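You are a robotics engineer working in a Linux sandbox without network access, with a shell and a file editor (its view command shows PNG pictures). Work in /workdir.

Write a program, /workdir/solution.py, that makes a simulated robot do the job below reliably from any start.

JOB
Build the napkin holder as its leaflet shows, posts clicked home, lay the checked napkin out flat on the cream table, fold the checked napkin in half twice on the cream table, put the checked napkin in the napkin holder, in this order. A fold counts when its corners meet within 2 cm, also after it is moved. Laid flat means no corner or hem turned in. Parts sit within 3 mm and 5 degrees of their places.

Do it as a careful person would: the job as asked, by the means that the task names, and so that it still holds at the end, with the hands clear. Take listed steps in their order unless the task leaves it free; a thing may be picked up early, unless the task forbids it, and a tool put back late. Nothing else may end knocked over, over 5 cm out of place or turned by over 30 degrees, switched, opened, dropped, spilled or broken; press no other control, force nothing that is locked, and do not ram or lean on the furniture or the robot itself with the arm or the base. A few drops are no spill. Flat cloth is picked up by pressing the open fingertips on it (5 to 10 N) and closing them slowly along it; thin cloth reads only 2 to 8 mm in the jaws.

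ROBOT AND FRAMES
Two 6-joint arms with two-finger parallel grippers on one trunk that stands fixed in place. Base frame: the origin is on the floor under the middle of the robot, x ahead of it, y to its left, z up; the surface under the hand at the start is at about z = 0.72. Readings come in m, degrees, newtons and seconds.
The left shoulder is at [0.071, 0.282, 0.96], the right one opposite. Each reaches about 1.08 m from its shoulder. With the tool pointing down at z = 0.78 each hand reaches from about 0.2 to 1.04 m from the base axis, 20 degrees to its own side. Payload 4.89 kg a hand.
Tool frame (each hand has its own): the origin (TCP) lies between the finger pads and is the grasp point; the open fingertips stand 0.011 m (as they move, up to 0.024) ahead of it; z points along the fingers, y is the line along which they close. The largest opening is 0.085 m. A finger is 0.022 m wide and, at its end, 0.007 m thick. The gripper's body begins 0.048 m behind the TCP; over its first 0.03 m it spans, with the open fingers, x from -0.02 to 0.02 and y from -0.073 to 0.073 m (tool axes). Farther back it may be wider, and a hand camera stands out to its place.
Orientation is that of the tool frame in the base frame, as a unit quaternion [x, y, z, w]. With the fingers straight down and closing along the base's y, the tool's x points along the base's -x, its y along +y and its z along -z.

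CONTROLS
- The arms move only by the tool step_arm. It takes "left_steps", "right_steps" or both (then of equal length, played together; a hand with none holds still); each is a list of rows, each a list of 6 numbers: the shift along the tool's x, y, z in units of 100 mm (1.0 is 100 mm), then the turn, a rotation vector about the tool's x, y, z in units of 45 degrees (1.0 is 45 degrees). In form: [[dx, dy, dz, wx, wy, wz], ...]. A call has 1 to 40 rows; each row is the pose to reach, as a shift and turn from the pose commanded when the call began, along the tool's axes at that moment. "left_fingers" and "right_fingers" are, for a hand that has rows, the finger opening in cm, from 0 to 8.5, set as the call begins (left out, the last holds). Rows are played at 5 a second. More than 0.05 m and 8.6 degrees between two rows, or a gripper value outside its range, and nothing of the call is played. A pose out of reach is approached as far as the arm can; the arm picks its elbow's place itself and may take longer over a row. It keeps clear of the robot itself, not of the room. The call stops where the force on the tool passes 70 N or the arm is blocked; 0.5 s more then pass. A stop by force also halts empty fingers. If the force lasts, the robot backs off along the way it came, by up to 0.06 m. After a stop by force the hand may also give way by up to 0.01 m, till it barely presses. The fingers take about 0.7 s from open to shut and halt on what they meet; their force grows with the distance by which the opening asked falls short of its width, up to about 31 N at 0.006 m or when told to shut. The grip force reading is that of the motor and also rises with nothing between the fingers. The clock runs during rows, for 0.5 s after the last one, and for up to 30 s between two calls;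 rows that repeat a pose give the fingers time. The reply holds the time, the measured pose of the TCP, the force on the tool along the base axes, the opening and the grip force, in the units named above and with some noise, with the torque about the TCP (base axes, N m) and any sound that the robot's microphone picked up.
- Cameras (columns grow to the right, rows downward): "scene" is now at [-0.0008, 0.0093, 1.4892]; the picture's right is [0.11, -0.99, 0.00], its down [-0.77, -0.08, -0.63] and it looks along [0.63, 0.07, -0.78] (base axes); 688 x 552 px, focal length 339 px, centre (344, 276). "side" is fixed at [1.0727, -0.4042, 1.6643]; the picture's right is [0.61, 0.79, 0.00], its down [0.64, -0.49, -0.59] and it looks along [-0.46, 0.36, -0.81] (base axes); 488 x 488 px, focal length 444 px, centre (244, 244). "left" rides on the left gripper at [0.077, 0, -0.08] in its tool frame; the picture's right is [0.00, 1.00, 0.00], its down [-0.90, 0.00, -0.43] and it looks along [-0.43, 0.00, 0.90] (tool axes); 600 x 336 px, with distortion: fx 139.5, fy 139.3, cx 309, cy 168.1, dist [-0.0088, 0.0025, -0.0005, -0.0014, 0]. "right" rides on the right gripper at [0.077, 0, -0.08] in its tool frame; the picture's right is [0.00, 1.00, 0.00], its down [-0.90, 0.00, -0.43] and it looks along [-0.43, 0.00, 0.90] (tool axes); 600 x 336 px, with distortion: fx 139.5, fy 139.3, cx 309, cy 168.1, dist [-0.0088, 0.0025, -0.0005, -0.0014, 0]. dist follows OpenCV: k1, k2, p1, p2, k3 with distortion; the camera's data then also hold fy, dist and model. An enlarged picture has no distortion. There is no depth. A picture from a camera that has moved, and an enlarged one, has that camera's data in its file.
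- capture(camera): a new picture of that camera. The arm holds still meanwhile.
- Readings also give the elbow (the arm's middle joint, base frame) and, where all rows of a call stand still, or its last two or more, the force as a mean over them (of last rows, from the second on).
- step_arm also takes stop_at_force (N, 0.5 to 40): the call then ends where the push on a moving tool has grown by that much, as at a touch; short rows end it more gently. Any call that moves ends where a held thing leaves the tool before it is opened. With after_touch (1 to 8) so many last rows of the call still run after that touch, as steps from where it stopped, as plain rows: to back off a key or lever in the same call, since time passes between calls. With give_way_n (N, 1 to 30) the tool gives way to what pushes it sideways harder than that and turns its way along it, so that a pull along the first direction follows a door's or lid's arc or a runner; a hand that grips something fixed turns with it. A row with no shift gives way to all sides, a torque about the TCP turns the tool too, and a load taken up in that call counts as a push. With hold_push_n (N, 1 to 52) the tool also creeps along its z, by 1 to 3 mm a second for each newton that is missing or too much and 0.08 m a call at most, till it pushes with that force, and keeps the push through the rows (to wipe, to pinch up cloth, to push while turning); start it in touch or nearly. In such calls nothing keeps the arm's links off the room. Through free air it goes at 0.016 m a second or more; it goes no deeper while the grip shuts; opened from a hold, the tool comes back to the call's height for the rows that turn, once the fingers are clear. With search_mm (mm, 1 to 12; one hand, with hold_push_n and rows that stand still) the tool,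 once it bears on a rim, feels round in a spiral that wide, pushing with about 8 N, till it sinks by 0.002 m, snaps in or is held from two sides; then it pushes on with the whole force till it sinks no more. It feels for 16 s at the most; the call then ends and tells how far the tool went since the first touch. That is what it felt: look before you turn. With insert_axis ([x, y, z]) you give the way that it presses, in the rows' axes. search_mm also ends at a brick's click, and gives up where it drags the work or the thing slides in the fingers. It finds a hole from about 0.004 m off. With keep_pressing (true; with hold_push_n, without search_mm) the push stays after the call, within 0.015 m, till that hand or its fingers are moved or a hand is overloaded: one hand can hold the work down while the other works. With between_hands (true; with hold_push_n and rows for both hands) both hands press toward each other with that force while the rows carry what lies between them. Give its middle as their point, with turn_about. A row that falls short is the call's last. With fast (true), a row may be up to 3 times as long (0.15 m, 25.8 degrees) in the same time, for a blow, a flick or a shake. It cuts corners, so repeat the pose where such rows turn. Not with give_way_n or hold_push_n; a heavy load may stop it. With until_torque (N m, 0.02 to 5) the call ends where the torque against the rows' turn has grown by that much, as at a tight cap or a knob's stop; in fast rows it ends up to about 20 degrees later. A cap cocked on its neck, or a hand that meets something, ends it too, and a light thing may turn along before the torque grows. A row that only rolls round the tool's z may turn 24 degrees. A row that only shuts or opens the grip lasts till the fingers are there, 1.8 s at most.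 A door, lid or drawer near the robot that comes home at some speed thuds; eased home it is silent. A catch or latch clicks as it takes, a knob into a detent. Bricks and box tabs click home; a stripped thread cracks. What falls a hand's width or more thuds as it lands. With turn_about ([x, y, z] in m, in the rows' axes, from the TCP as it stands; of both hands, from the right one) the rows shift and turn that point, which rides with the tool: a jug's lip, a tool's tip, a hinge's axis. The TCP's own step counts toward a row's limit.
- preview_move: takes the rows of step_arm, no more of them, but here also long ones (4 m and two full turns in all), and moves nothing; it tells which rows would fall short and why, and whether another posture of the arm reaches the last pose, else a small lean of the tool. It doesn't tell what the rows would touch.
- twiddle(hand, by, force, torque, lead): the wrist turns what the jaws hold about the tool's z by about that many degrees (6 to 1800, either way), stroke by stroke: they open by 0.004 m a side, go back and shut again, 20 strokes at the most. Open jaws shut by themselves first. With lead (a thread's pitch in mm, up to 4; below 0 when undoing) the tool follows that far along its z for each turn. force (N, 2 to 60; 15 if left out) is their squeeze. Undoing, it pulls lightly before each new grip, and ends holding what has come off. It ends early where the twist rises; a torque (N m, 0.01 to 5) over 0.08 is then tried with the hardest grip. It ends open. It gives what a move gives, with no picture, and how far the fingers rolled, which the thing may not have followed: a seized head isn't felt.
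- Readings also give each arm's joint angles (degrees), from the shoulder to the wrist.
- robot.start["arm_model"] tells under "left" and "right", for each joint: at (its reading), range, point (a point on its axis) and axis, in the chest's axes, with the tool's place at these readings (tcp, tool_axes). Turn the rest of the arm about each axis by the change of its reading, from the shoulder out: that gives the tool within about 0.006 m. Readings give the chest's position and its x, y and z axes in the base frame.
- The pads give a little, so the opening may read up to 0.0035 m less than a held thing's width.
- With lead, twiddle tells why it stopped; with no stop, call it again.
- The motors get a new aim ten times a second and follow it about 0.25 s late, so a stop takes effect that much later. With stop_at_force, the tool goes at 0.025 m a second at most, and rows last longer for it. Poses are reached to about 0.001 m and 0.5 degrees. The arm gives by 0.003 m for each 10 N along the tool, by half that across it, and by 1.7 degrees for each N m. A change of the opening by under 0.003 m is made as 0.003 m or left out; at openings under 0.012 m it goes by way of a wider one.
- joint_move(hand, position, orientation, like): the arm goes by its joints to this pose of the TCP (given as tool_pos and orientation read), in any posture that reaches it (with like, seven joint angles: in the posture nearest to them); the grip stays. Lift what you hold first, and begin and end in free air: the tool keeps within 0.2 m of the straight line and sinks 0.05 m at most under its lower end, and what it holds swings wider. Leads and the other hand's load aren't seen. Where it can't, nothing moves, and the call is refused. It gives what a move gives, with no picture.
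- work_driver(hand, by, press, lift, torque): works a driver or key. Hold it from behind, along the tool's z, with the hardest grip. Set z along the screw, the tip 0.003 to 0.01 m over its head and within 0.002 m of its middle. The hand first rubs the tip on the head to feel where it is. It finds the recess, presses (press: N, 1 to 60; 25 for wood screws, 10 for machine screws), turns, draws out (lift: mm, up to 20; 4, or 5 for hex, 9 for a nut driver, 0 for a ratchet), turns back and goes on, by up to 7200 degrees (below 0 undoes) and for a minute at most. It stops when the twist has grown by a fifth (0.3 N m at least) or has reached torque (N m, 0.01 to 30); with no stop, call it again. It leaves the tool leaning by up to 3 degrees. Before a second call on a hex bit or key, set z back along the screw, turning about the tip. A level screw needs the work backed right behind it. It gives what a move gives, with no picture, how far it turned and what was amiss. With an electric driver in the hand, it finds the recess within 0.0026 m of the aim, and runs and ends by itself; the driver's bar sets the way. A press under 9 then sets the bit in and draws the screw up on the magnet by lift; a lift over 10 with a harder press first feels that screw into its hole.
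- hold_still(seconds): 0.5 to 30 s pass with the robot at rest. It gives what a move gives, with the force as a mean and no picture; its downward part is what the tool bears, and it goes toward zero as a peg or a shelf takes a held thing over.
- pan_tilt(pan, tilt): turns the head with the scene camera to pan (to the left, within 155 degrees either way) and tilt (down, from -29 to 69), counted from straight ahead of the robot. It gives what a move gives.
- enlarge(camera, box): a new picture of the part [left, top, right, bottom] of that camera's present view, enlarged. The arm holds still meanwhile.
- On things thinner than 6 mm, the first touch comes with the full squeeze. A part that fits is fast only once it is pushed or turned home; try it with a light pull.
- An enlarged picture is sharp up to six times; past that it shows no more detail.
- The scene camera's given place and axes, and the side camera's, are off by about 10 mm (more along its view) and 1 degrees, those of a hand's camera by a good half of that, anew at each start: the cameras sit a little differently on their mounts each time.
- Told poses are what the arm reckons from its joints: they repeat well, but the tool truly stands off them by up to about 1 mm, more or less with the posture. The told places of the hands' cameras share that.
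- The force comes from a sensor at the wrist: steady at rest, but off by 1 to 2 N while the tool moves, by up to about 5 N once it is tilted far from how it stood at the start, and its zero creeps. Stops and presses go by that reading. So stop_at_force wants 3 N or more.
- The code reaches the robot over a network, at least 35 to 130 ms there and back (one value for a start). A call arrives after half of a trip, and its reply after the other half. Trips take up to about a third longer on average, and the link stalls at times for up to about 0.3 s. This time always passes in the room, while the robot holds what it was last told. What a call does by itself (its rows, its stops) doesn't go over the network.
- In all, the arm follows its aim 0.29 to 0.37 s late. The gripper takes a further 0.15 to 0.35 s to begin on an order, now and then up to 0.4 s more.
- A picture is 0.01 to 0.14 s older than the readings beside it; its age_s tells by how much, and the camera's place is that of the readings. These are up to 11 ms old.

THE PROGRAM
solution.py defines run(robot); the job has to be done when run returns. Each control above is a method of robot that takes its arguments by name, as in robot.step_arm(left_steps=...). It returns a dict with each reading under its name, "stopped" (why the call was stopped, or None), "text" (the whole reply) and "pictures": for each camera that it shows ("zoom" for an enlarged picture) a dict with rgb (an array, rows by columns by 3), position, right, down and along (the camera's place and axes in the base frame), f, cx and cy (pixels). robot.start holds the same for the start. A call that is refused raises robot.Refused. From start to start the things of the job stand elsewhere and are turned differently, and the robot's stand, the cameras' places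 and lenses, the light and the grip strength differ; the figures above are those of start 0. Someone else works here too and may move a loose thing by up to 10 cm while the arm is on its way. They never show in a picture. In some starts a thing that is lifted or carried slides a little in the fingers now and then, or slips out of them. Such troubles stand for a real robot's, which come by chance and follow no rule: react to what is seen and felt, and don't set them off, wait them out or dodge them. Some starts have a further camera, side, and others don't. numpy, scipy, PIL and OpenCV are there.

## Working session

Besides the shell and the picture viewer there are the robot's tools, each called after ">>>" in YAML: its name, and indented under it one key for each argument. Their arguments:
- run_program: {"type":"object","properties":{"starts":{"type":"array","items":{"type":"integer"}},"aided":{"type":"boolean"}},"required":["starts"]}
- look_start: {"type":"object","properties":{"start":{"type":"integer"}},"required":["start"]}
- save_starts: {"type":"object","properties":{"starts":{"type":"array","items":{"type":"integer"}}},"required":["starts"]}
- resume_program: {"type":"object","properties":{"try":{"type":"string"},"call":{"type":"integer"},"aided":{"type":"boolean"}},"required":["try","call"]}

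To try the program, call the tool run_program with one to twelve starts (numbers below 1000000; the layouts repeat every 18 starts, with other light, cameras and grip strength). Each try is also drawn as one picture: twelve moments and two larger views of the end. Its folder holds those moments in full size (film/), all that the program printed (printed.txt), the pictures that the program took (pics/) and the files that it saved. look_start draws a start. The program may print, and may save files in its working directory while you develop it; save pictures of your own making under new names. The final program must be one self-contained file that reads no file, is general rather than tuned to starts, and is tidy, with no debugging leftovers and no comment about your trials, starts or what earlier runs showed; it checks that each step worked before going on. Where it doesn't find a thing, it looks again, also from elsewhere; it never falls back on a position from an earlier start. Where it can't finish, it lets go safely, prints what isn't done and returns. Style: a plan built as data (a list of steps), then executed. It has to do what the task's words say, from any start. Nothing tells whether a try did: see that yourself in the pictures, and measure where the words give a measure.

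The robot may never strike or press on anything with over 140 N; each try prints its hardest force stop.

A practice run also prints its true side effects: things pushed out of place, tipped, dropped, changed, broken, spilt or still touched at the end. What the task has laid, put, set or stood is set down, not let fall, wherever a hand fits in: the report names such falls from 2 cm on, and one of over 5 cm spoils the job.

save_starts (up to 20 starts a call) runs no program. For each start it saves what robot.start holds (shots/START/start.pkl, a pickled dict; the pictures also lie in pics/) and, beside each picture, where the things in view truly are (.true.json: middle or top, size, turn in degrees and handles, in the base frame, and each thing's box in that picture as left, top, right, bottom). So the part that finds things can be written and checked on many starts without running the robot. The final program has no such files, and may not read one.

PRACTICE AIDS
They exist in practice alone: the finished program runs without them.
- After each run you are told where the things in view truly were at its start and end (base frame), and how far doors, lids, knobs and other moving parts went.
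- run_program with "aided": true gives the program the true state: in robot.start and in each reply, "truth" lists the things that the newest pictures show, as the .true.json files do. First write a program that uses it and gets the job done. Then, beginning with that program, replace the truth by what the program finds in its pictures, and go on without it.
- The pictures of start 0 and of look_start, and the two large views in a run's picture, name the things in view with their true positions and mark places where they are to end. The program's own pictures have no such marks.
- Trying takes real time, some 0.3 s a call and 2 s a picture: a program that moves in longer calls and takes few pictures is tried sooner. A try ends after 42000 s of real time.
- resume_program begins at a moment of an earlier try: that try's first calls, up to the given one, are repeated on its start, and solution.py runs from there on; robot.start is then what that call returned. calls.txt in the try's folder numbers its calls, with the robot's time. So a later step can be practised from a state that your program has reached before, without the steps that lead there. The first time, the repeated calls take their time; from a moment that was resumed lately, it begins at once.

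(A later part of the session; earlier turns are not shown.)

```bash
cd /workdir && ls runs/060_start74 | grep -v "^d0\|^s" | head; grep -n "left the tool" runs/0{58,59,60}_*/log.txt | cut -c1-330; echo; grep -B4 "TROUBLE the part has slipped" runs/0{58,59,60}_*/log.txt | grep step_arm | cut -c1-260 | awk 'NR%1==0' | grep -v "fingers': 0" | tail -30
```

```text
calls.txt
film
film.png
log.txt
pics
printed.txt
runs/058_start38/log.txt:233:#135 t=244.2 real=354 step_arm {'left_steps': 3} | l [0.6725, 0.0548, 0.8098] F[-0.9, -0.6, -0.5] o=0.0 g=26.7 stopped in row 3 (left hand): the held thing left the tool; the commanded pose is now the measured one
runs/058_start40/log.txt:602:#356 t=655.0 real=1800 step_arm {'hold_push_n': 6, 'left_steps': 5, 'left_fingers': 0.8} | l [0.6426, -0.1393, 0.7439] F[-1.0, 0.3, 4.9] o=0.0088 g=0.9 stopped in row 1 (left hand): the held thing left the tool; the commanded pose is now the measured one
runs/058_start40/log.txt:763:#474 t=960.4 real=3431 step_arm {'left_steps': 6, 'right_steps': 6} | l [0.6409, 0.2406, 0.7796] F[0.2, -0.9, 0.0] o=0.0728 g=0.1 | r [0.6665, -0.0396, 0.7856] F[0.0, 0.1, 1.4] o=0.0748 g=0.1 stopped in row 3 (left hand): the held thing left the tool; the commanded pose is now the measured one
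runs/058_start41/log.txt:579:#355 t=707.3 real=1726 step_arm {'left_steps': 6, 'right_steps': 6} | l [0.6442, 0.0412, 0.791] F[-1.3, 0.5, -0.2] o=0.0748 g=0.1 | r [0.6379, -0.1385, 0.793] F[0.9, -3.0, -1.6] o=0.0748 g=0.0 stopped in row 4 (right hand): the held thing left the tool; the commanded pose is now the measured one
runs/058_start41/log.txt:733:#466 t=979.7 real=3120 step_arm {'left_steps': 6, 'right_steps': 6} | l [0.8085, 0.15, 0.7823] F[-0.8, -1.5, 0.1] o=0.0751 g=0.1 | r [0.5776, 0.1645, 0.7796] F[0.9, -0.3, -0.4] o=0.0748 g=0.0 stopped in row 3 (left hand): the held thing left the tool; the commanded pose is now the measured one
runs/058_start43/log.txt:812:#517 t=1054.7 real=3728 step_arm {'left_steps': 6, 'right_steps': 6} | l [0.5833, 0.1938, 0.7905] F[-0.1, -1.0, -0.4] o=0.0745 g=0.1 | r [0.4898, 0.0092, 0.79] F[0.1, 0.5, -0.8] o=0.0748 g=0.1 stopped in row 4 (right hand): the held thing left the tool; the commanded pose is now the measured one
runs/058_start43/log.txt:878:#563 t=1165.0 real=4255 step_arm {'left_steps': 6, 'right_steps': 6} | l [0.4425, -0.0603, 0.7932] F[0.1, -1.5, -0.5] o=0.0748 g=0.1 | r [0.7025, -0.0474, 0.7903] F[-0.6, 0.5, -1.3] o=0.0753 g=0.1 stopped in row 4 (right hand): the held thing left the tool; the commanded pose is now the measured one
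runs/058_start46/log.txt:676:#426 t=867.5 real=2789 step_arm {'hold_push_n': 6, 'left_steps': 21, 'left_fingers': 0.8, 'right_steps': 21, 'right_fingers': 0.8} | l [0.6904, -0.142, 0.7459] F[-0.7, -0.3, 1.8] o=0.0079 g=0.0 | r [0.8438, -0.1443, 0.7481] F[0.1, 0.1, 0.9] o=0.0084 g=16.8 stopped in row 12 (left hand): the held thin
runs/058_start46/log.txt:679:#428 t=871.6 real=2820 step_arm {'left_steps': 18, 'right_steps': 18} | l [0.69, -0.0743, 0.9835] F[-0.7, -0.1, -0.1] o=0.0019 g=23.7 | r [0.8425, -0.0755, 0.9829] F[-0.6, 0.2, 0.3] o=0.0 g=33.8 stopped in row 8 (right hand): the held thing left the tool; the commanded pose is now the measured one
runs/058_start46/log.txt:680:   >> TROUBLE the hands did not get there: stopped in row 8 (right hand): the held thing left the tool; the commanded pose is now the measured one
runs/058_start47/log.txt:77:#47 t=83.6 real=103 step_arm {'right_steps': 3} | r [0.74, -0.4842, 0.8221] F[-1.6, 1.0, 0.5] o=0.0 g=25.1 stopped in row 1 (right hand): the held thing left the tool; the commanded pose is now the measured one
runs/058_start47/log.txt:78:   >> TROUBLE the right hand did not get there: stopped in row 1 (right hand): the held thing left the tool; the commanded pose is now the measured one
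runs/058_start47/log.txt:895:#573 t=1227.5 real=4503 step_arm {'left_steps': 6, 'right_steps': 6} | l [0.8326, 0.2389, 0.7833] F[0.0, 0.7, -1.0] o=0.0752 g=0.0 | r [0.8694, -0.0088, 0.7845] F[-0.5, 0.7, 0.4] o=0.0749 g=0.0 stopped in row 3 (left hand): the held thing left the tool; the commanded pose is now the measured one
runs/058_start50/log.txt:123:#73 t=140.4 real=214 step_arm {'right_steps': 3} | r [0.408, -0.6761, 0.809] F[-1.9, 0.3, -0.6] o=0.0 g=19.4 stopped in row 3 (right hand): the held thing left the tool; the commanded pose is now the measured one
runs/058_start50/log.txt:192:#109 t=203.9 real=312 step_arm {'right_steps': 19} | r [0.4374, -0.6386, 0.8379] F[2.6, 0.0, -0.4] o=0.0 g=16.9 stopped in row 11 (right hand): the held thing left the tool; the commanded pose is now the measured one
runs/058_start50/log.txt:193:   >> TROUBLE the right hand did not get there: stopped in row 11 (right hand): the held thing left the tool; the commanded pose is now the measured one
runs/058_start52/log.txt:763:#487 t=990.1 real=4057 step_arm {'left_steps': 6, 'right_steps': 6} | l [0.7482, 0.3489, 0.7815] F[1.6, -1.7, 0.0] o=0.0756 g=0.1 | r [0.5728, 0.2546, 0.7886] F[0.7, -1.8, 1.5] o=0.0756 g=0.0 stopped in row 3 (left hand): the held thing left the tool; the commanded pose is now the measured one
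runs/059_start54/log.txt:575:#359 t=684.6 real=2187 step_arm {'left_steps': 5, 'right_steps': 5} | l [0.7524, 0.2438, 0.7738] F[1.1, 0.5, -0.1] o=0.0703 g=0.1 | r [0.7327, -0.127, 0.7749] F[-0.7, -0.2, 0.1] o=0.0708 g=0.0 stopped in row 3 (right hand): the held thing left the tool; the commanded pose is now the measured one
runs/059_start55/log.txt:138:#82 t=161.6 real=245 step_arm {'right_steps': 29} | r [0.6543, -0.1437, 0.8355] F[1.6, -1.3, -1.9] o=0.0 g=22.3 stopped in row 12 (right hand): the held thing left the tool; the commanded pose is now the measured one
runs/059_start55/log.txt:139:   >> TROUBLE the right hand did not get there: stopped in row 12 (right hand): the held thing left the tool; the commanded pose is now the measured one
runs/059_start57/log.txt:364:#208 t=332.2 real=530 step_arm {'right_steps': 10} | r [0.7699, -0.0841, 0.862] F[-1.0, -0.4, 0.8] o=0.0 g=33.5 heard: thud / stopped in row 7 (right hand): the held thing left the tool; the commanded pose is now the measured one
runs/059_start57/log.txt:365:   >> TROUBLE the right hand did not get there: stopped in row 7 (right hand): the held thing left the tool; the commanded pose is now the measured one
runs/059_start58/log.txt:571:#353 t=636.9 real=1784 step_arm {'left_steps': 3} | l [0.7457, 0.2787, 0.7855] F[0.1, 0.5, -0.9] o=0.084 g=0.0 stopped in row 3 (left hand): the held thing left the tool; the commanded pose is now the measured one
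runs/059_start58/log.txt:585:#365 t=658.4 real=1864 step_arm {'left_steps': 3} | l [0.4823, 0.2927, 0.7712] F[0.6, -0.1, -1.8] o=0.0844 g=0.3 stopped in row 3 (left hand): the held thing left the tool; the commanded pose is now the measured one
runs/059_start58/log.txt:592:#371 t=671.2 real=1883 step_arm {'left_steps': 3} | l [0.4783, 0.0052, 0.77] F[0.8, -0.2, -1.2] o=0.0851 g=0.1 stopped in row 3 (left hand): the held thing left the tool; the commanded pose is now the measured one
runs/059_start60/log.txt:356:#203 t=298.4 real=464 step_arm {'right_steps': 3} | r [0.6649, -0.3149, 0.8098] F[0.0, 0.2, -0.7] o=0.0 g=35.4 stopped in row 3 (right hand): the held thing left the tool; the commanded pose is now the measured one
runs/059_start61/log.txt:253:#146 t=229.6 real=346 step_arm {'right_steps': 3} | r [0.2812, -0.1109, 0.8103] F[0.2, 0.0, -0.1] o=0.0 g=28.4 stopped in row 3 (right hand): the held thing left the tool; the commanded pose is now the measured one
runs/059_start63/log.txt:590:#367 t=688.8 real=2168 step_arm {'hold_push_n': 6, 'left_steps': 21, 'left_fingers': 0.8, 'right_steps': 21, 'right_fingers': 0.8} | l [0.3715, 0.1817, 0.7463] F[-0.2, -0.6, 3.1] o=0.0084 g=0.1 | r [0.3649, -0.0639, 0.7456] F[-0.8, 0.6, 3.8] o=0.0108 g=9.0 stopped in row 6 (left hand): the held thing
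runs/060_start72/log.txt:612:#395 t=746.7 real=1465 step_arm {'left_steps': 3} | l [0.6307, 0.2123, 0.7804] F[-0.8, -0.1, -0.6] o=0.0832 g=0.0 stopped in row 3 (left hand): the held thing left the tool; the commanded pose is now the measured one
runs/060_start72/log.txt:707:#470 t=899.5 real=1851 step_arm {'left_steps': 3} | l [0.5018, -0.097, 0.7789] F[-0.5, -0.2, -0.5] o=0.084 g=0.1 stopped in row 3 (left hand): the held thing left the tool; the commanded pose is now the measured one
runs/060_start72/log.txt:788:#533 t=1032.7 real=2199 step_arm {'left_steps': 3} | l [0.7531, 0.2674, 0.7784] F[0.0, 0.4, -0.6] o=0.0832 g=0.1 stopped in row 3 (left hand): the held thing left the tool; the commanded pose is now the measured one
runs/060_start72/log.txt:826:#565 t=1097.3 real=2304 step_arm {'left_steps': 3} | l [0.7719, 0.342, 0.7835] F[-0.7, 0.1, -1.2] o=0.0832 g=0.0 stopped in row 3 (left hand): the held thing left the tool; the commanded pose is now the measured one
runs/060_start73/log.txt:623:#405 t=814.3 real=1744 step_arm {'left_steps': 5, 'right_steps': 5} | l [0.5859, 0.1658, 0.7892] F[0.2, -1.4, -0.6] o=0.0703 g=0.0 | r [0.5753, -0.103, 0.7806] F[-0.1, 0.1, -0.8] o=0.0703 g=0.0 stopped in row 3 (right hand): the held thing left the tool; the commanded pose is now the measured one
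runs/060_start74/log.txt:299:#169 t=327.2 real=459 step_arm {'right_steps': 27} | r [0.7411, -0.2087, 0.8363] F[1.3, -0.4, 1.0] o=0.0 g=15.2 heard: thud / stopped in row 12 (right hand): the held thing left the tool; the commanded pose is now the measured one
runs/060_start74/log.txt:300:   >> TROUBLE the right hand did not get there: stopped in row 12 (right hand): the held thing left the tool; the commanded pose is now the measured one
runs/060_start75/log.txt:871:#603 t=1163.2 real=2349 step_arm {'left_steps': 19, 'right_steps': 19} | l [0.7081, -0.0414, 1.116] F[0.3, -0.7, 0.2] o=0.002 g=22.6 | r [0.4786, -0.1364, 1.1158] F[0.1, -0.5, -0.4] o=0.0 g=5.7 stopped in row 15 (right hand): the held thing left the tool; the commanded pose is now the measured one
runs/060_start75/log.txt:872:   >> TROUBLE the hands did not get there: stopped in row 15 (right hand): the held thing left the tool; the commanded pose is now the measured one
runs/060_start75/log.txt:1022:#725 t=1415.9 real=3166 step_arm {'left_steps': 3} | l [0.7789, 0.2597, 0.7797] F[0.4, -0.3, 0.0] o=0.0832 g=0.0 stopped in row 3 (left hand): the held thing left the tool; the commanded pose is now the measured one
runs/060_start76/log.txt:313:#179 t=280.7 real=338 step_arm {'right_steps': 3} | r [0.6063, -0.5262, 0.8103] F[-0.5, 1.1, -0.2] o=0.0 g=23.6 stopped in row 3 (right hand): the held thing left the tool; the commanded pose is now the measured one
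runs/060_start77/log.txt:538:#335 t=613.6 real=1063 step_arm {'left_steps': 3} | l [0.5436, 0.0195, 0.7737] F[0.2, -0.3, -0.4] o=0.0844 g=0.0 stopped in row 3 (left hand): the held thing left the tool; the commanded pose is now the measured one
runs/060_start77/log.txt:583:#370 t=687.5 real=1282 step_arm {'left_steps': 3} | l [0.8384, 0.1703, 0.7805] F[-0.4, -0.7, 0.2] o=0.0832 g=0.0 stopped in row 3 (left hand): the held thing left the tool; the commanded pose is now the measured one
runs/060_start77/log.txt:597:#382 t=710.9 real=1333 step_arm {'left_steps': 3} | l [0.7375, 0.1619, 0.7791] F[-0.4, -1.0, -0.3] o=0.0825 g=0.1 stopped in row 3 (left hand): the held thing left the tool; the commanded pose is now the measured one
runs/060_start78/log.txt:830:#568 t=1089.7 real=3244 step_arm {'left_steps': 5, 'right_steps': 5} | l [0.4809, 0.1821, 0.775] F[0.2, -0.9, -0.2] o=0.0703 g=0.0 | r [0.484, -0.0616, 0.7768] F[-0.4, 0.1, -0.8] o=0.07 g=0.2 stopped in row 3 (left hand): the held thing left the tool; the commanded pose is now the measured one
runs/060_start79/log.txt:258:#148 t=244.9 real=303 step_arm {'right_steps': 35} | r [0.3015, -0.0954, 0.836] F[0.4, -0.3, -0.8] o=0.0 g=21.0 stopped in row 6 (right hand): the held thing left the tool; the commanded pose is now the measured one
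runs/060_start79/log.txt:259:   >> TROUBLE the right hand did not get there: stopped in row 6 (right hand): the held thing left the tool; the commanded pose is now the measured one
runs/060_start79/log.txt:327:#186 t=307.8 real=377 step_arm {'right_steps': 3} | r [0.4631, -0.3147, 0.8101] F[0.5, 0.0, -0.6] o=0.0 g=21.7 stopped in row 3 (right hand): the held thing left the tool; the commanded pose is now the measured one
runs/060_start80/log.txt:133:#78 t=138.7 real=170 step_arm {'right_steps': 3} | r [0.7986, -0.3082, 0.8088] F[0.5, -0.1, 0.0] o=0.0 g=17.0 stopped in row 3 (right hand): the held thing left the tool; the commanded pose is now the measured one
runs/060_start80/log.txt:346:#192 t=320.9 real=391 step_arm {'right_steps': 12} | r [0.5338, -0.0834, 0.841] F[0.5, 0.9, -1.8] o=0.0 g=22.0 stopped in row 4 (right hand): the held thing left the tool; the commanded pose is now the measured one
runs/060_start80/log.txt:347:   >> TROUBLE the right hand did not get there: stopped in row 4 (right hand): the held thing left the tool; the commanded pose is now the measured one
runs/060_start80/log.txt:366:#202 t=338.0 real=407 step_arm {'right_steps': 3} | r [0.4942, -0.0627, 0.8104] F[-0.3, 1.0, -1.3] o=0.0 g=23.0 stopped in row 3 (right hand): the held thing left the tool; the commanded pose is now the measured one
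runs/060_start81/log.txt:883:#606 t=1164.6 real=3068 step_arm {'left_steps': 5, 'right_steps': 5} | l [0.3016, -0.0648, 0.7921] F[0.7, 0.2, -0.9] o=0.0706 g=0.0 | r [0.5587, -0.0843, 0.7927] F[0.5, 0.5, -0.8] o=0.0698 g=0.1 stops so far: 2, the hardest at 147 N / stopped in row 4 (right hand): the held thing left the tool; the c
runs/060_start81/log.txt:924:#638 t=1227.9 real=3226 step_arm {'left_steps': 3} | l [0.5899, 0.1598, 0.78] F[0.5, 0.0, -1.5] o=0.0842 g=0.1 stops so far: 2, the hardest at 147 N / stopped in row 3 (left hand): the held thing left the tool; the commanded pose is now the measured one
runs/060_start81/log.txt:938:#650 t=1253.0 real=3284 step_arm {'left_steps': 3} | l [0.2933, -0.0787, 0.78] F[0.9, 0.3, -1.3] o=0.0823 g=0.1 stops so far: 2, the hardest at 147 N / stopped in row 3 (left hand): the held thing left the tool; the commanded pose is now the measured one
runs/060_start81/log.txt:952:#662 t=1277.7 real=3330 step_arm {'left_steps': 3} | l [0.4781, -0.0761, 0.7856] F[0.7, 0.0, -0.7] o=0.0823 g=0.1 stops so far: 2, the hardest at 147 N / stopped in row 3 (left hand): the held thing left the tool; the commanded pose is now the measured one
runs/060_start81/log.txt:969:#676 t=1303.5 real=3382 step_arm {'left_steps': 3} | l [0.3187, 0.1506, 0.7809] F[0.9, -0.1, -1.3] o=0.0839 g=0.1 stops so far: 2, the hardest at 147 N / stopped in row 3 (left hand): the held thing left the tool; the commanded pose is now the measured one
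runs/060_start81/log.txt:976:#682 t=1315.0 real=3405 step_arm {'left_steps': 3} | l [0.507, 0.1381, 0.7809] F[0.7, 0.2, -1.7] o=0.0823 g=0.0 stops so far: 2, the hardest at 147 N / stopped in row 3 (left hand): the held thing left the tool; the commanded pose is now the measured one
runs/060_start82/log.txt:917:#604 t=1207.3 real=2821 step_arm {'hold_push_n': 6, 'left_steps': 5, 'left_fingers': 0.8, 'right_steps': 5, 'right_fingers': 0.8} | l [0.8691, 0.1948, 0.744] F[0.2, -0.2, 2.0] o=0.0036 g=4.1 | r [0.8689, -0.186, 0.7459] F[-2.2, 0.1, 2.8] o=0.008 g=0.0 stopped in row 1 (right hand): the held thing lef
runs/060_start83/log.txt:801:#522 t=1005.2 real=2403 step_arm {'left_steps': 25} | l [0.8038, 0.2034, 1.036] F[0.3, -0.5, 0.4] o=0.0 g=35.3 stopped in row 9 (left hand): the held thing left the tool; the commanded pose is now the measured one
runs/060_start83/log.txt:802:   >> TROUBLE the hands did not get there: stopped in row 9 (left hand): the held thing left the tool; the commanded pose is now the measured one

runs/058_start38/log.txt-#132 t=238.7 real=347 step_arm {'left_steps': 5, 'left_fingers': 2.3} | l [0.6731, 0.0541, 0.7901] F[-1.2, 0.3, 0.3] o=0.023 g=0.1 
runs/058_start38/log.txt-#133 t=241.1 real=349 step_arm {'stop_at_force': 8, 'left_steps': 4} | l [0.6716, 0.0552, 0.7495] F[-0.6, -0.4, 0.9] o=0.023 g=0.1 
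runs/058_start38/log.txt-#135 t=244.2 real=354 step_arm {'left_steps': 3} | l [0.6725, 0.0548, 0.8098] F[-0.9, -0.6, -0.5] o=0.0 g=26.7 stopped in row 3 (left hand): the held thing left the tool; the commanded pose is now the measured one
runs/058_start47/log.txt-#43 t=78.2 real=95 step_arm {'right_steps': 5, 'right_fingers': 4.1} | r [0.7407, -0.484, 0.8022] F[-1.7, 1.3, 0.8] o=0.0416 g=0.1 
runs/058_start47/log.txt-#44 t=80.5 real=98 step_arm {'stop_at_force': 8, 'right_steps': 4} | r [0.74, -0.4844, 0.7618] F[-1.2, 0.9, 1.1] o=0.0416 g=0.0 
runs/058_start47/log.txt-#46 t=83.2 real=102 step_arm {'right_steps': 3} | r [0.7399, -0.4841, 0.8222] F[-1.8, 1.0, 0.5] o=0.0229 g=1.3 
runs/058_start50/log.txt-#70 t=135.2 real=208 step_arm {'right_steps': 5, 'right_fingers': 4.1} | r [0.4087, -0.6762, 0.7895] F[-1.8, 0.0, -0.5] o=0.0407 g=0.1 
runs/058_start50/log.txt-#71 t=137.5 real=210 step_arm {'stop_at_force': 8, 'right_steps': 4} | r [0.4081, -0.6762, 0.7491] F[-1.8, 0.3, -0.2] o=0.0407 g=0.1 
runs/058_start50/log.txt-#73 t=140.4 real=214 step_arm {'right_steps': 3} | r [0.408, -0.6761, 0.809] F[-1.9, 0.3, -0.6] o=0.0 g=19.4 stopped in row 3 (right hand): the held thing left the tool; the commanded pose is now the measured one
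runs/059_start60/log.txt-#200 t=293.4 real=456 step_arm {'right_steps': 5, 'right_fingers': 2.3} | r [0.6652, -0.3154, 0.7898] F[-0.4, 0.0, 0.4] o=0.0229 g=0.1 
runs/059_start60/log.txt-#201 t=295.6 real=459 step_arm {'stop_at_force': 8, 'right_steps': 4} | r [0.665, -0.3149, 0.7501] F[-0.5, 0.0, 0.5] o=0.0223 g=0.0 
runs/059_start60/log.txt-#203 t=298.4 real=464 step_arm {'right_steps': 3} | r [0.6649, -0.3149, 0.8098] F[0.0, 0.2, -0.7] o=0.0 g=35.4 stopped in row 3 (right hand): the held thing left the tool; the commanded pose is now the measured one
runs/059_start61/log.txt-#143 t=224.6 real=339 step_arm {'right_steps': 5, 'right_fingers': 2.3} | r [0.2806, -0.1115, 0.7892] F[-0.1, -0.1, 0.4] o=0.0235 g=0.1 
runs/059_start61/log.txt-#144 t=226.7 real=342 step_arm {'stop_at_force': 8, 'right_steps': 4} | r [0.2814, -0.1105, 0.7499] F[0.1, -0.1, 0.5] o=0.0232 g=0.2 
runs/059_start61/log.txt-#146 t=229.6 real=346 step_arm {'right_steps': 3} | r [0.2812, -0.1109, 0.8103] F[0.2, 0.0, -0.1] o=0.0 g=28.4 stopped in row 3 (right hand): the held thing left the tool; the commanded pose is now the measured one
runs/060_start76/log.txt-#176 t=275.5 real=332 step_arm {'right_steps': 5, 'right_fingers': 2.3} | r [0.6076, -0.5266, 0.7902] F[0.9, 0.5, 0.0] o=0.0229 g=0.1 
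runs/060_start76/log.txt-#177 t=277.7 real=334 step_arm {'stop_at_force': 8, 'right_steps': 4} | r [0.6074, -0.5267, 0.7495] F[0.3, 0.2, 0.5] o=0.0229 g=0.0 
runs/060_start76/log.txt-#179 t=280.7 real=338 step_arm {'right_steps': 3} | r [0.6063, -0.5262, 0.8103] F[-0.5, 1.1, -0.2] o=0.0 g=23.6 stopped in row 3 (right hand): the held thing left the tool; the commanded pose is now the measured one
runs/060_start79/log.txt-#183 t=302.6 real=372 step_arm {'right_steps': 5, 'right_fingers': 2.3} | r [0.463, -0.3151, 0.79] F[0.6, 0.0, -0.1] o=0.0238 g=0.0 
runs/060_start79/log.txt-#184 t=305.0 real=374 step_arm {'stop_at_force': 8, 'right_steps': 4} | r [0.4633, -0.3146, 0.7501] F[0.4, 0.0, -0.1] o=0.0238 g=0.1 
runs/060_start79/log.txt-#186 t=307.8 real=377 step_arm {'right_steps': 3} | r [0.4631, -0.3147, 0.8101] F[0.5, 0.0, -0.6] o=0.0 g=21.7 stopped in row 3 (right hand): the held thing left the tool; the commanded pose is now the measured one
runs/060_start80/log.txt-#75 t=133.2 real=165 step_arm {'right_steps': 5, 'right_fingers': 4.1} | r [0.7988, -0.3086, 0.789] F[0.1, 0.3, 0.3] o=0.0411 g=0.2 
runs/060_start80/log.txt-#76 t=135.6 real=167 step_arm {'stop_at_force': 8, 'right_steps': 4} | r [0.7986, -0.3081, 0.7492] F[0.4, 0.7, 0.3] o=0.0411 g=0.2 
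runs/060_start80/log.txt-#78 t=138.7 real=170 step_arm {'right_steps': 3} | r [0.7986, -0.3082, 0.8088] F[0.5, -0.1, 0.0] o=0.0 g=17.0 stopped in row 3 (right hand): the held thing left the tool; the commanded pose is now the measured one
runs/060_start80/log.txt-#199 t=332.6 real=402 step_arm {'right_steps': 5, 'right_fingers': 2.3} | r [0.4939, -0.0618, 0.7896] F[0.8, 0.6, -1.0] o=0.0231 g=0.1 
runs/060_start80/log.txt-#200 t=334.9 real=404 step_arm {'stop_at_force': 8, 'right_steps': 4} | r [0.4944, -0.0627, 0.75] F[0.4, 1.0, -0.8] o=0.0231 g=0.1 
runs/060_start80/log.txt-#202 t=338.0 real=407 step_arm {'right_steps': 3} | r [0.4942, -0.0627, 0.8104] F[-0.3, 1.0, -1.3] o=0.0 g=23.0 stopped in row 3 (right hand): the held thing left the tool; the commanded pose is now the measured one
```

```bash
cd /workdir && ls runs/060_start74/*.png runs/060_start74/*.txt runs/060_start74/*.json 2>/dev/null | head -20; ls runs/060_start74/film | head -20; cat lg.py; cat lib.py | head -60
```

```text
runs/060_start74/calls.txt
runs/060_start74/film.png
runs/060_start74/log.txt
runs/060_start74/printed.txt
00_0s.png
01_20s.png
02_47s.png
03_67s.png
04_90s.png
05_111s.png
06_150s.png
07_182s.png
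08_217s.png
09_290s.png
10_359s.png
11_403s.png
#!/usr/bin/env python3
"""lg.py run [from [to]] : compact log"""
import sys,re
L=open(f'/workdir/runs/{sys.argv[1]}/log.txt').read().split('\n')
a=int(sys.argv[2]) if len(sys.argv)>2 else 0; b=int(sys.argv[3]) if len(sys.argv)>3 else 9999
n=0; out=[]
for l in L:
    if l.startswith('#'):
        n=int(l[1:].split()[0])
        if not a<=n<=b: continue
        tail=(re.split(r"g=[\d.]+",l)[-1].strip() if " g=" in l else "").replace("the force on the tool changed by as much as was asked","FORCE").split("; the commanded")[0].replace(" hand)",")").replace("tool went since the first touch","went")
        if tail or 'hold_push' in l or 'stop_at' in l or len(sys.argv)>4:
            m=re.findall(r'\| (\w) (\[.*?\]) F(\[.*?\]) o=([\d.]+)',l)
            out.append(f'\n#{n} '+' '.join(f'{h}{p.replace(" ","")}F{f.replace(" ","")}o{o}' for h,p,f,o in m)+' '+tail[:170])
    elif a<=n<=b and l.strip():
        t=re.sub(r'(\.\d)\d+(?=[ \]])',r'\1',l[6:]) if not l[6:].startswith(('stock','table')) else l[6:]
        out.append((' ' if t.startswith('pic ') else f'\n {n}: ')+re.sub(r' +',' ',t.replace('pic ','@').split(' ')[0] if t.startswith('pic ') else t))
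print(''.join(out))
"""dev: load src modules into one namespace"""
import pickle,glob,sys,time
def load(*names):
    g={'__name__':'sol'}
    for n in names: exec(compile(open(f'/workdir/src/{n}.py').read(),n+'.py','exec'),g)
    del g['__name__']
    return g
def sheet(ims,cols,out,sc=1.0,labels=None):
    import cv2,numpy as np
    L=[]
    for k,i in enumerate(ims):
        i=np.nan_to_num(np.asarray(i)).clip(0,255).astype(np.uint8)
        if i.ndim==2: i=np.dstack([i]*3)
        i=cv2.resize(np.ascontiguousarray(i[:,:,::-1]),None,fx=sc,fy=sc,interpolation=cv2.INTER_AREA)
        if labels: cv2.putText(i,str(labels[k]),(3,12),0,0.42,(0,0,255),1)
        L.append(i)
    W=max(i.shape[1] for i in L); rows=[]
    for k in range(0,len(L),cols):
        g=L[k:k+cols]; H=max(i.shape[0] for i in g); r=np.zeros((H,W*cols,3),np.uint8)
        for j,i in enumerate(g): r[:i.shape[0],j*W:j*W+i.shape[1]]=i
        rows.append(r)
    cv2.imwrite('/workdir/tmp/'+out+'.png',np.vstack(rows))
def survey():
    return {int(f.split('start')[1].split('/')[0]):pickle.load(open(f,'rb')) for f in sorted(glob.glob('/workdir/runs/016_*/data.pkl'))}
def reload_view(g,f):
    "dbg pickle -> View, things"
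    v,things=pickle.load(open(f,'rb')); T=v['told']
    w=g['View'](dict(rgb=v['rgb'],position=T[:3,3],right=T[:3,0],down=T[:3,1],along=T[:3,2],f=v['f'],cx=v['centre'][0]+.5,cy=v['centre'][1]+.5),white=v['white'])
    w.frame=v['frame']; w.fingers=[(g['Shape'](b),F) for b,F in v['fingers']]
    kinds={len(g[k].boxes):g[k] for k in('POST','SLAT','PLATE')}
    return w,[(kinds.get(len(b)) or g['Shape'](b),F) for b,F in things]
```

```bash
cd /workdir && cat mont.py; python3 lg.py 060_start74 160 175 all | cut -c1-220; ls runs/060_start74/d0*stock.jpg runs/058_start50/d0*stock.jpg runs/060_start76/d0*stock.jpg runs/060_start79/d0*stock.jpg runs/060_start80/d0*stock.jpg runs/058_start38/d0*stock.jpg runs/059_start60/d0*stock.jpg | tr '\n' ' ' | sed 's/runs.//g'
```

```text
#!/usr/bin/env python3
"""mont.py out cols scale files..."""
import sys,cv2,numpy as np,os
out,cols,sc=sys.argv[1],int(sys.argv[2]),float(sys.argv[3])
ims=[]
for f in sys.argv[4:]:
    i=cv2.imread(f); i=cv2.resize(i,None,fx=sc,fy=sc,interpolation=cv2.INTER_AREA)
    cv2.putText(i,os.path.basename(f)[:-4],(3,14),0,0.45,(0,0,255),1); ims.append(i)
W=max(i.shape[1] for i in ims); rows=[]
for k in range(0,len(ims),cols):
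    g=ims[k:k+cols]; H=max(i.shape[0] for i in g); r=np.zeros((H,W*cols,3),np.uint8)
    for j,i in enumerate(g): r[:i.shape[0],j*W:j*W+i.shape[1]]=i
    rows.append(r)
cv2.imwrite('/workdir/tmp/'+out+'.png',np.vstack(rows))

#160 r[0.7775,-0.0661,1.1424]F[0.7,-0.6,-0.2]o0.0851 
#161   @43
 161: stock 0 [[0.617, -0.006, 0.736], [0.669, 0.053, 0.736], [0.967, -0.249, 0.736], [0.864, -0.119, 0.736], [0.744, -0.32, 0.735]]
 161: STEP click the near right post home 443
 161: leg ('post', 2) 1.6 True right [(45, -124), (45, 90)]
#162 r[0.7693,-0.2813,0.8236]F[0.8,0.5,1.9]o0.0851 
#163  
 163: sight [0.94, 0.95, 0.7] @44
 163: pick right 2.6 0.7
#164 r[0.7494,-0.3098,0.7874]F[0.9,0.1,1.4]o0.0412 
#165 r[0.7483,-0.3102,0.7479]F[0.4,1.0,1.8]o0.0412 
#166 r[0.7481,-0.309,0.7481]F[0.6,0.6,1.9]o0.0299 
#167 r[0.7482,-0.3093,0.8074]F[0.3,-0.3,1.0]o0.0299 
#168  
 168: held [-0.7 -0.0 -0.8] [-0.0 -0.1 -0.0] 0.87 @45
#169 r[0.7411,-0.2087,0.8363]F[1.3,-0.4,1.0]o0.0 heard: thud / stopped in row 12 (right): the held thing left the tool
 169: TROUBLE the right hand did not get there: stopped in row 12 (right hand): the held thing left the tool; the commanded pose is now the measured one
#170 r[0.8034,0.0207,1.0208]F[1.2,-0.5,-1.1]o0.0851 heard: thud
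#171  
 171: holder [0.3 0.0] 0.4 0.87 @46
#172 r[0.7777,-0.0657,1.1418]F[-0.1,0.5,-0.4]o0.0851 
#173   @47
#174 r[0.8507,-0.247,0.9989]F[0.0,0.8,-0.5]o0.0851 
#175   @48
058_start38/d002_stock.jpg 058_start38/d034_stock.jpg 058_start38/d056_stock.jpg 058_start38/d058_stock.jpg 058_start38/d060_stock.jpg 058_start38/d062_stock.jpg 058_start50/d002_stock.jpg 058_start50/d017_stock.jpg 058_start50/d028_stock.jpg 058_start50/d030_stock.jpg 058_start50/d032_stock.jpg 058_start50/d034_stock.jpg 059_start60/d002_stock.jpg 059_start60/d049_stock.jpg 059_start60/d051_stock.jpg 059_start60/d053_stock.jpg 059_start60/d055_stock.jpg 060_start74/d002_stock.jpg 060_start74/d043_stock.jpg 060_start74/d047_stock.jpg 060_start74/d048_stock.jpg 060_start74/d049_stock.jpg 060_start74/d050_stock.jpg 060_start74/d051_stock.jpg 060_start74/d052_stock.jpg 060_start74/d053_stock.jpg 060_start74/d054_stock.jpg 060_start74/d056_stock.jpg 060_start74/d057_stock.jpg 060_start74/d058_stock.jpg 060_start74/d059_stock.jpg 060_start74/d060_stock.jpg 060_start74/d061_stock.jpg 060_start74/d062_stock.jpg 060_start74/d063_stock.jpg 060_start74/d065_stock.jpg 060_start74/d066_stock.jpg 060_start74/d067_stock.jpg 060_start74/d068_stock.jpg 060_start74/d069_stock.jpg 060_start74/d070_stock.jpg 060_start74/d071_stock.jpg 060_start74/d072_stock.jpg 060_start76/d002_stock.jpg 060_start76/d044_stock.jpg 060_start76/d052_stock.jpg 060_start76/d054_stock.jpg 060_start76/d056_stock.jpg 060_start76/d058_stock.jpg 060_start79/d002_stock.jpg 060_start79/d038_stock.jpg 060_start79/d047_stock.jpg 060_start79/d055_stock.jpg 060_start79/d057_stock.jpg 060_start79/d059_stock.jpg 060_start79/d061_stock.jpg 060_start80/d002_stock.jpg 060_start80/d018_stock.jpg 060_start80/d030_stock.jpg 060_start80/d042_stock.jpg 060_start80/d052_stock.jpg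 060_start80/d055_stock.jpg 060_start80/d069_stock.jpg 060_start80/d071_stock.jpg 060_start80/d073_stock.jpg 060_start80/d075_stock.jpg 
```

```bash
cd /workdir && R=runs; ./mont.py a 3 0.5 $R/060_start74/d043_stock.jpg $R/060_start74/d047_stock.jpg $R/058_start50/d030_stock.jpg $R/060_start76/d054_stock.jpg $R/060_start79/d057_stock.jpg $R/060_start80/d071_stock.jpg $R/058_start38/d034_stock.jpg $R/059_start60/d051_stock.jpg $R/060_start80/d055_stock.jpg
```

```text
(no output)
```

View /workdir/tmp/a.png

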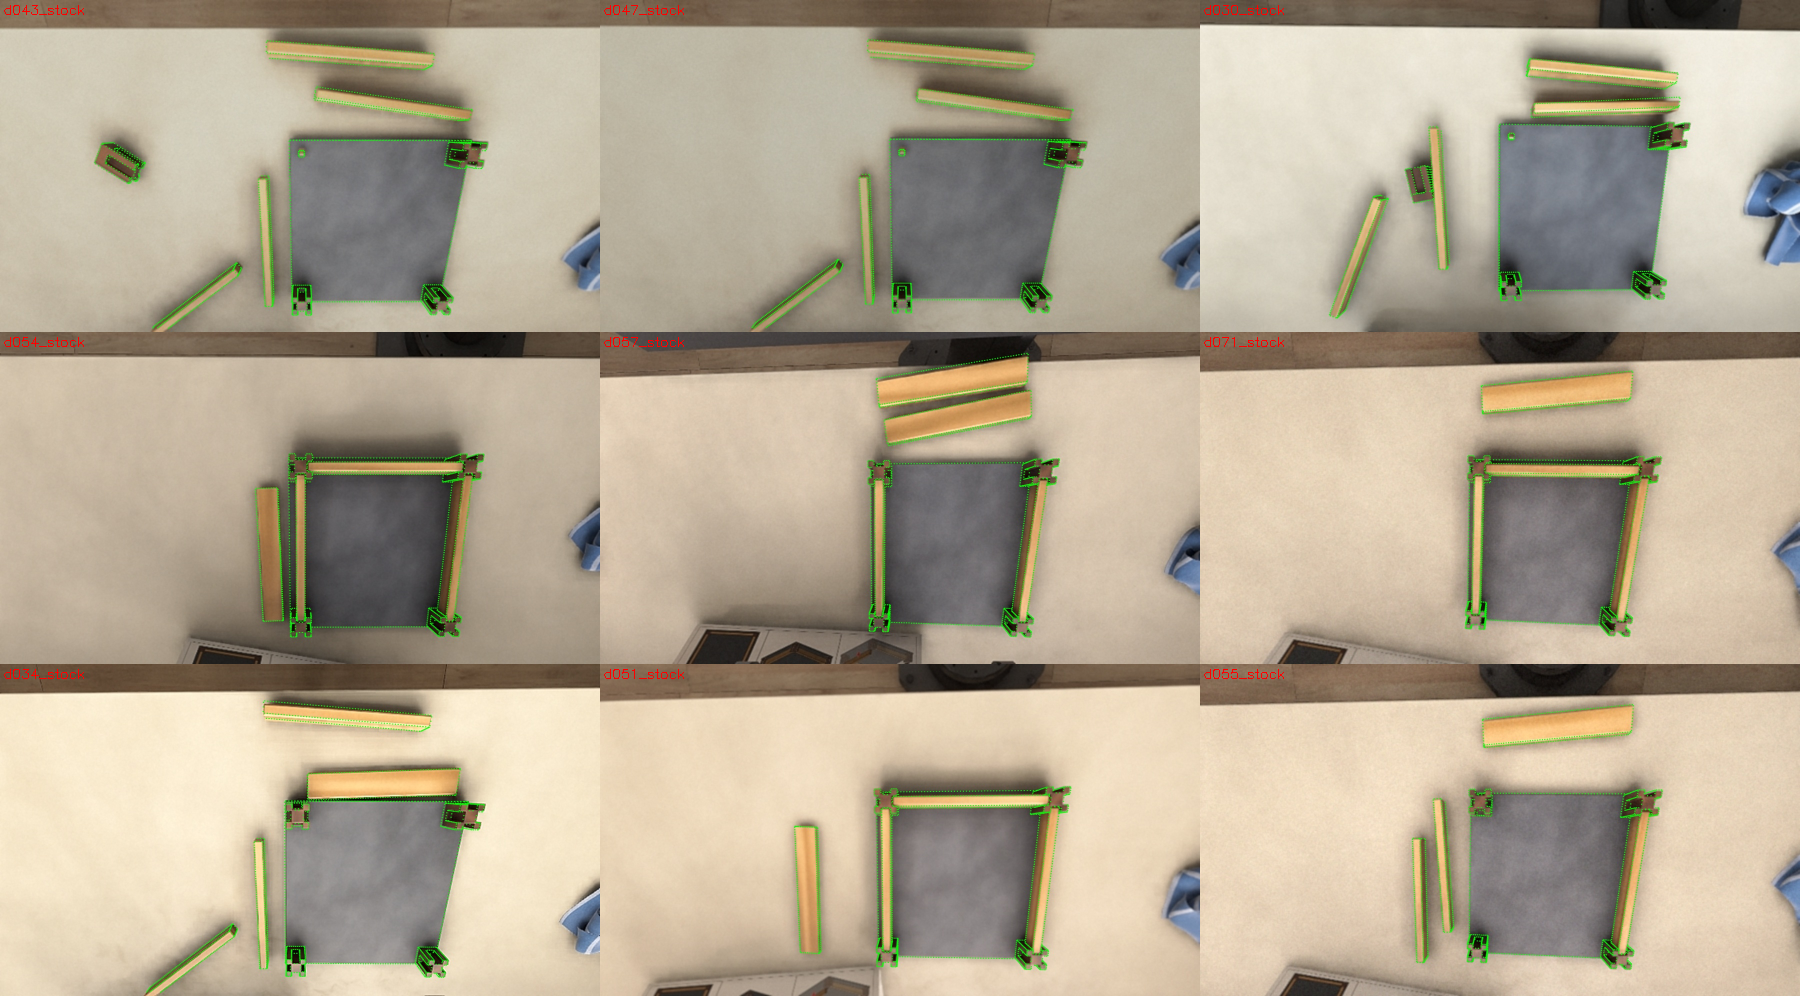

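```bash
cd /workdir && for r in 060_start74 060_start80 060_start83 058_start44 058_start40; do grep -A1 ">> holder" runs/$r/log.txt | grep -v "^--" | paste - - | awk -v r=$r '{ if ($(NF-4)+0 < 0.72) print r, $0 }' | cut -c1-120; done
```

```text
060_start74    >> holder [0.5444 0.2043] 0.1 0.68	   >> pic 28 holder
060_start74    >> holder [1.4359 0.5029] -0.3 0.68	   >> pic 30 holder
060_start74    >> holder [ 1.5394 -0.4391] -0.0 0.67	   >> pic 33 holder
060_start74    >> holder [0.9521 0.7548] -0.4 0.65	   >> pic 35 holder
060_start74    >> holder [-0.7452 -0.5925] -0.1 0.65	   >> pic 38 holder
060_start74    >> holder [0.4402 0.3642] -0.3 0.66	   >> pic 40 holder
060_start80    >> holder [-4.5994  1.2204] -0.7 0.7	   >> pic 6 holder
060_start80    >> holder [-2.4819  0.1043] -0.4 0.71	   >> pic 22 holder
060_start80    >> holder [ 0.1992 -0.753 ] 0.0 0.44	   >> pic 28 holder
060_start80    >> holder [ 1.4941 -0.3895] -0.5 0.41	   >> pic 40 holder
060_start83    >> holder [0.4642 1.1309] 0.4 0.63	   >> pic 22 holder
060_start83    >> holder [-0.4022  1.815 ] 0.8 0.54	   >> pic 27 holder
060_start83    >> holder [0.0451 0.9125] 0.7 0.6	   >> pic 35 holder
060_start83    >> holder [ 0.0388 -0.2467] 0.5 0.62	   >> pic 37 holder
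060_start83    >> holder [-1.5483 -0.9107] 1.0 0.7	   >> pic 41 holder
060_start83    >> holder [-0.0935 -0.07  ] 1.1 0.69	   >> pic 43 holder
060_start83    >> holder [ 0.4641 -0.0877] 0.7 0.71	   >> pic 50 holder
060_start83    >> holder [0.7074 0.8908] 1.0 0.69	   >> pic 60 holder
060_start83    >> holder [-0.1253 -0.1332] 0.7 0.71	   >> pic 68 holder
058_start44    >> holder [0.2428 1.3487] -0.3 0.49	   >> pic 19 holder
058_start44    >> holder [-0.1162 -0.7758] -1.1 0.59	   >> pic 25 holder
058_start44    >> holder [-0.1766  0.5545] -1.1 0.6	   >> pic 27 holder
058_start44    >> holder [0.0459 0.1098] -1.0 0.71	   >> pic 46 holder
058_start40    >> holder [ 1.8327 -0.661 ] 1.2 0.68	   >> pic 12 holder
058_start40    >> holder [ 0.064  -0.3596] 1.3 0.7	   >> pic 14 holder
058_start40    >> holder [-2.1071 -4.2083] 1.1 0.7	   >> pic 30 holder
058_start40    >> holder [0.441  0.1209] 1.2 0.66	   >> pic 32 holder
058_start40    >> holder [1.1432 0.4124] 1.5 0.65	   >> pic 37 holder
058_start40    >> holder [-1.0035 -1.4402] 0.8 0.47	   >> pic 47 holder
058_start40    >> holder [0.0531 0.3965] 1.0 0.71	   >> pic 55 holder
```

```bash
cd /workdir && R=runs; ./mont.py a 3 0.9 $R/060_start74/d028_holder.jpg $R/060_start74/d030_holder.jpg $R/060_start80/d028_holder.jpg $R/060_start80/d040_holder.jpg $R/060_start83/d027_holder.jpg $R/058_start44/d019_holder.jpg $R/058_start40/d047_holder.jpg $R/060_start83/d035_holder.jpg $R/060_start83/d037_holder.jpg
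```

```text
(no output)
```

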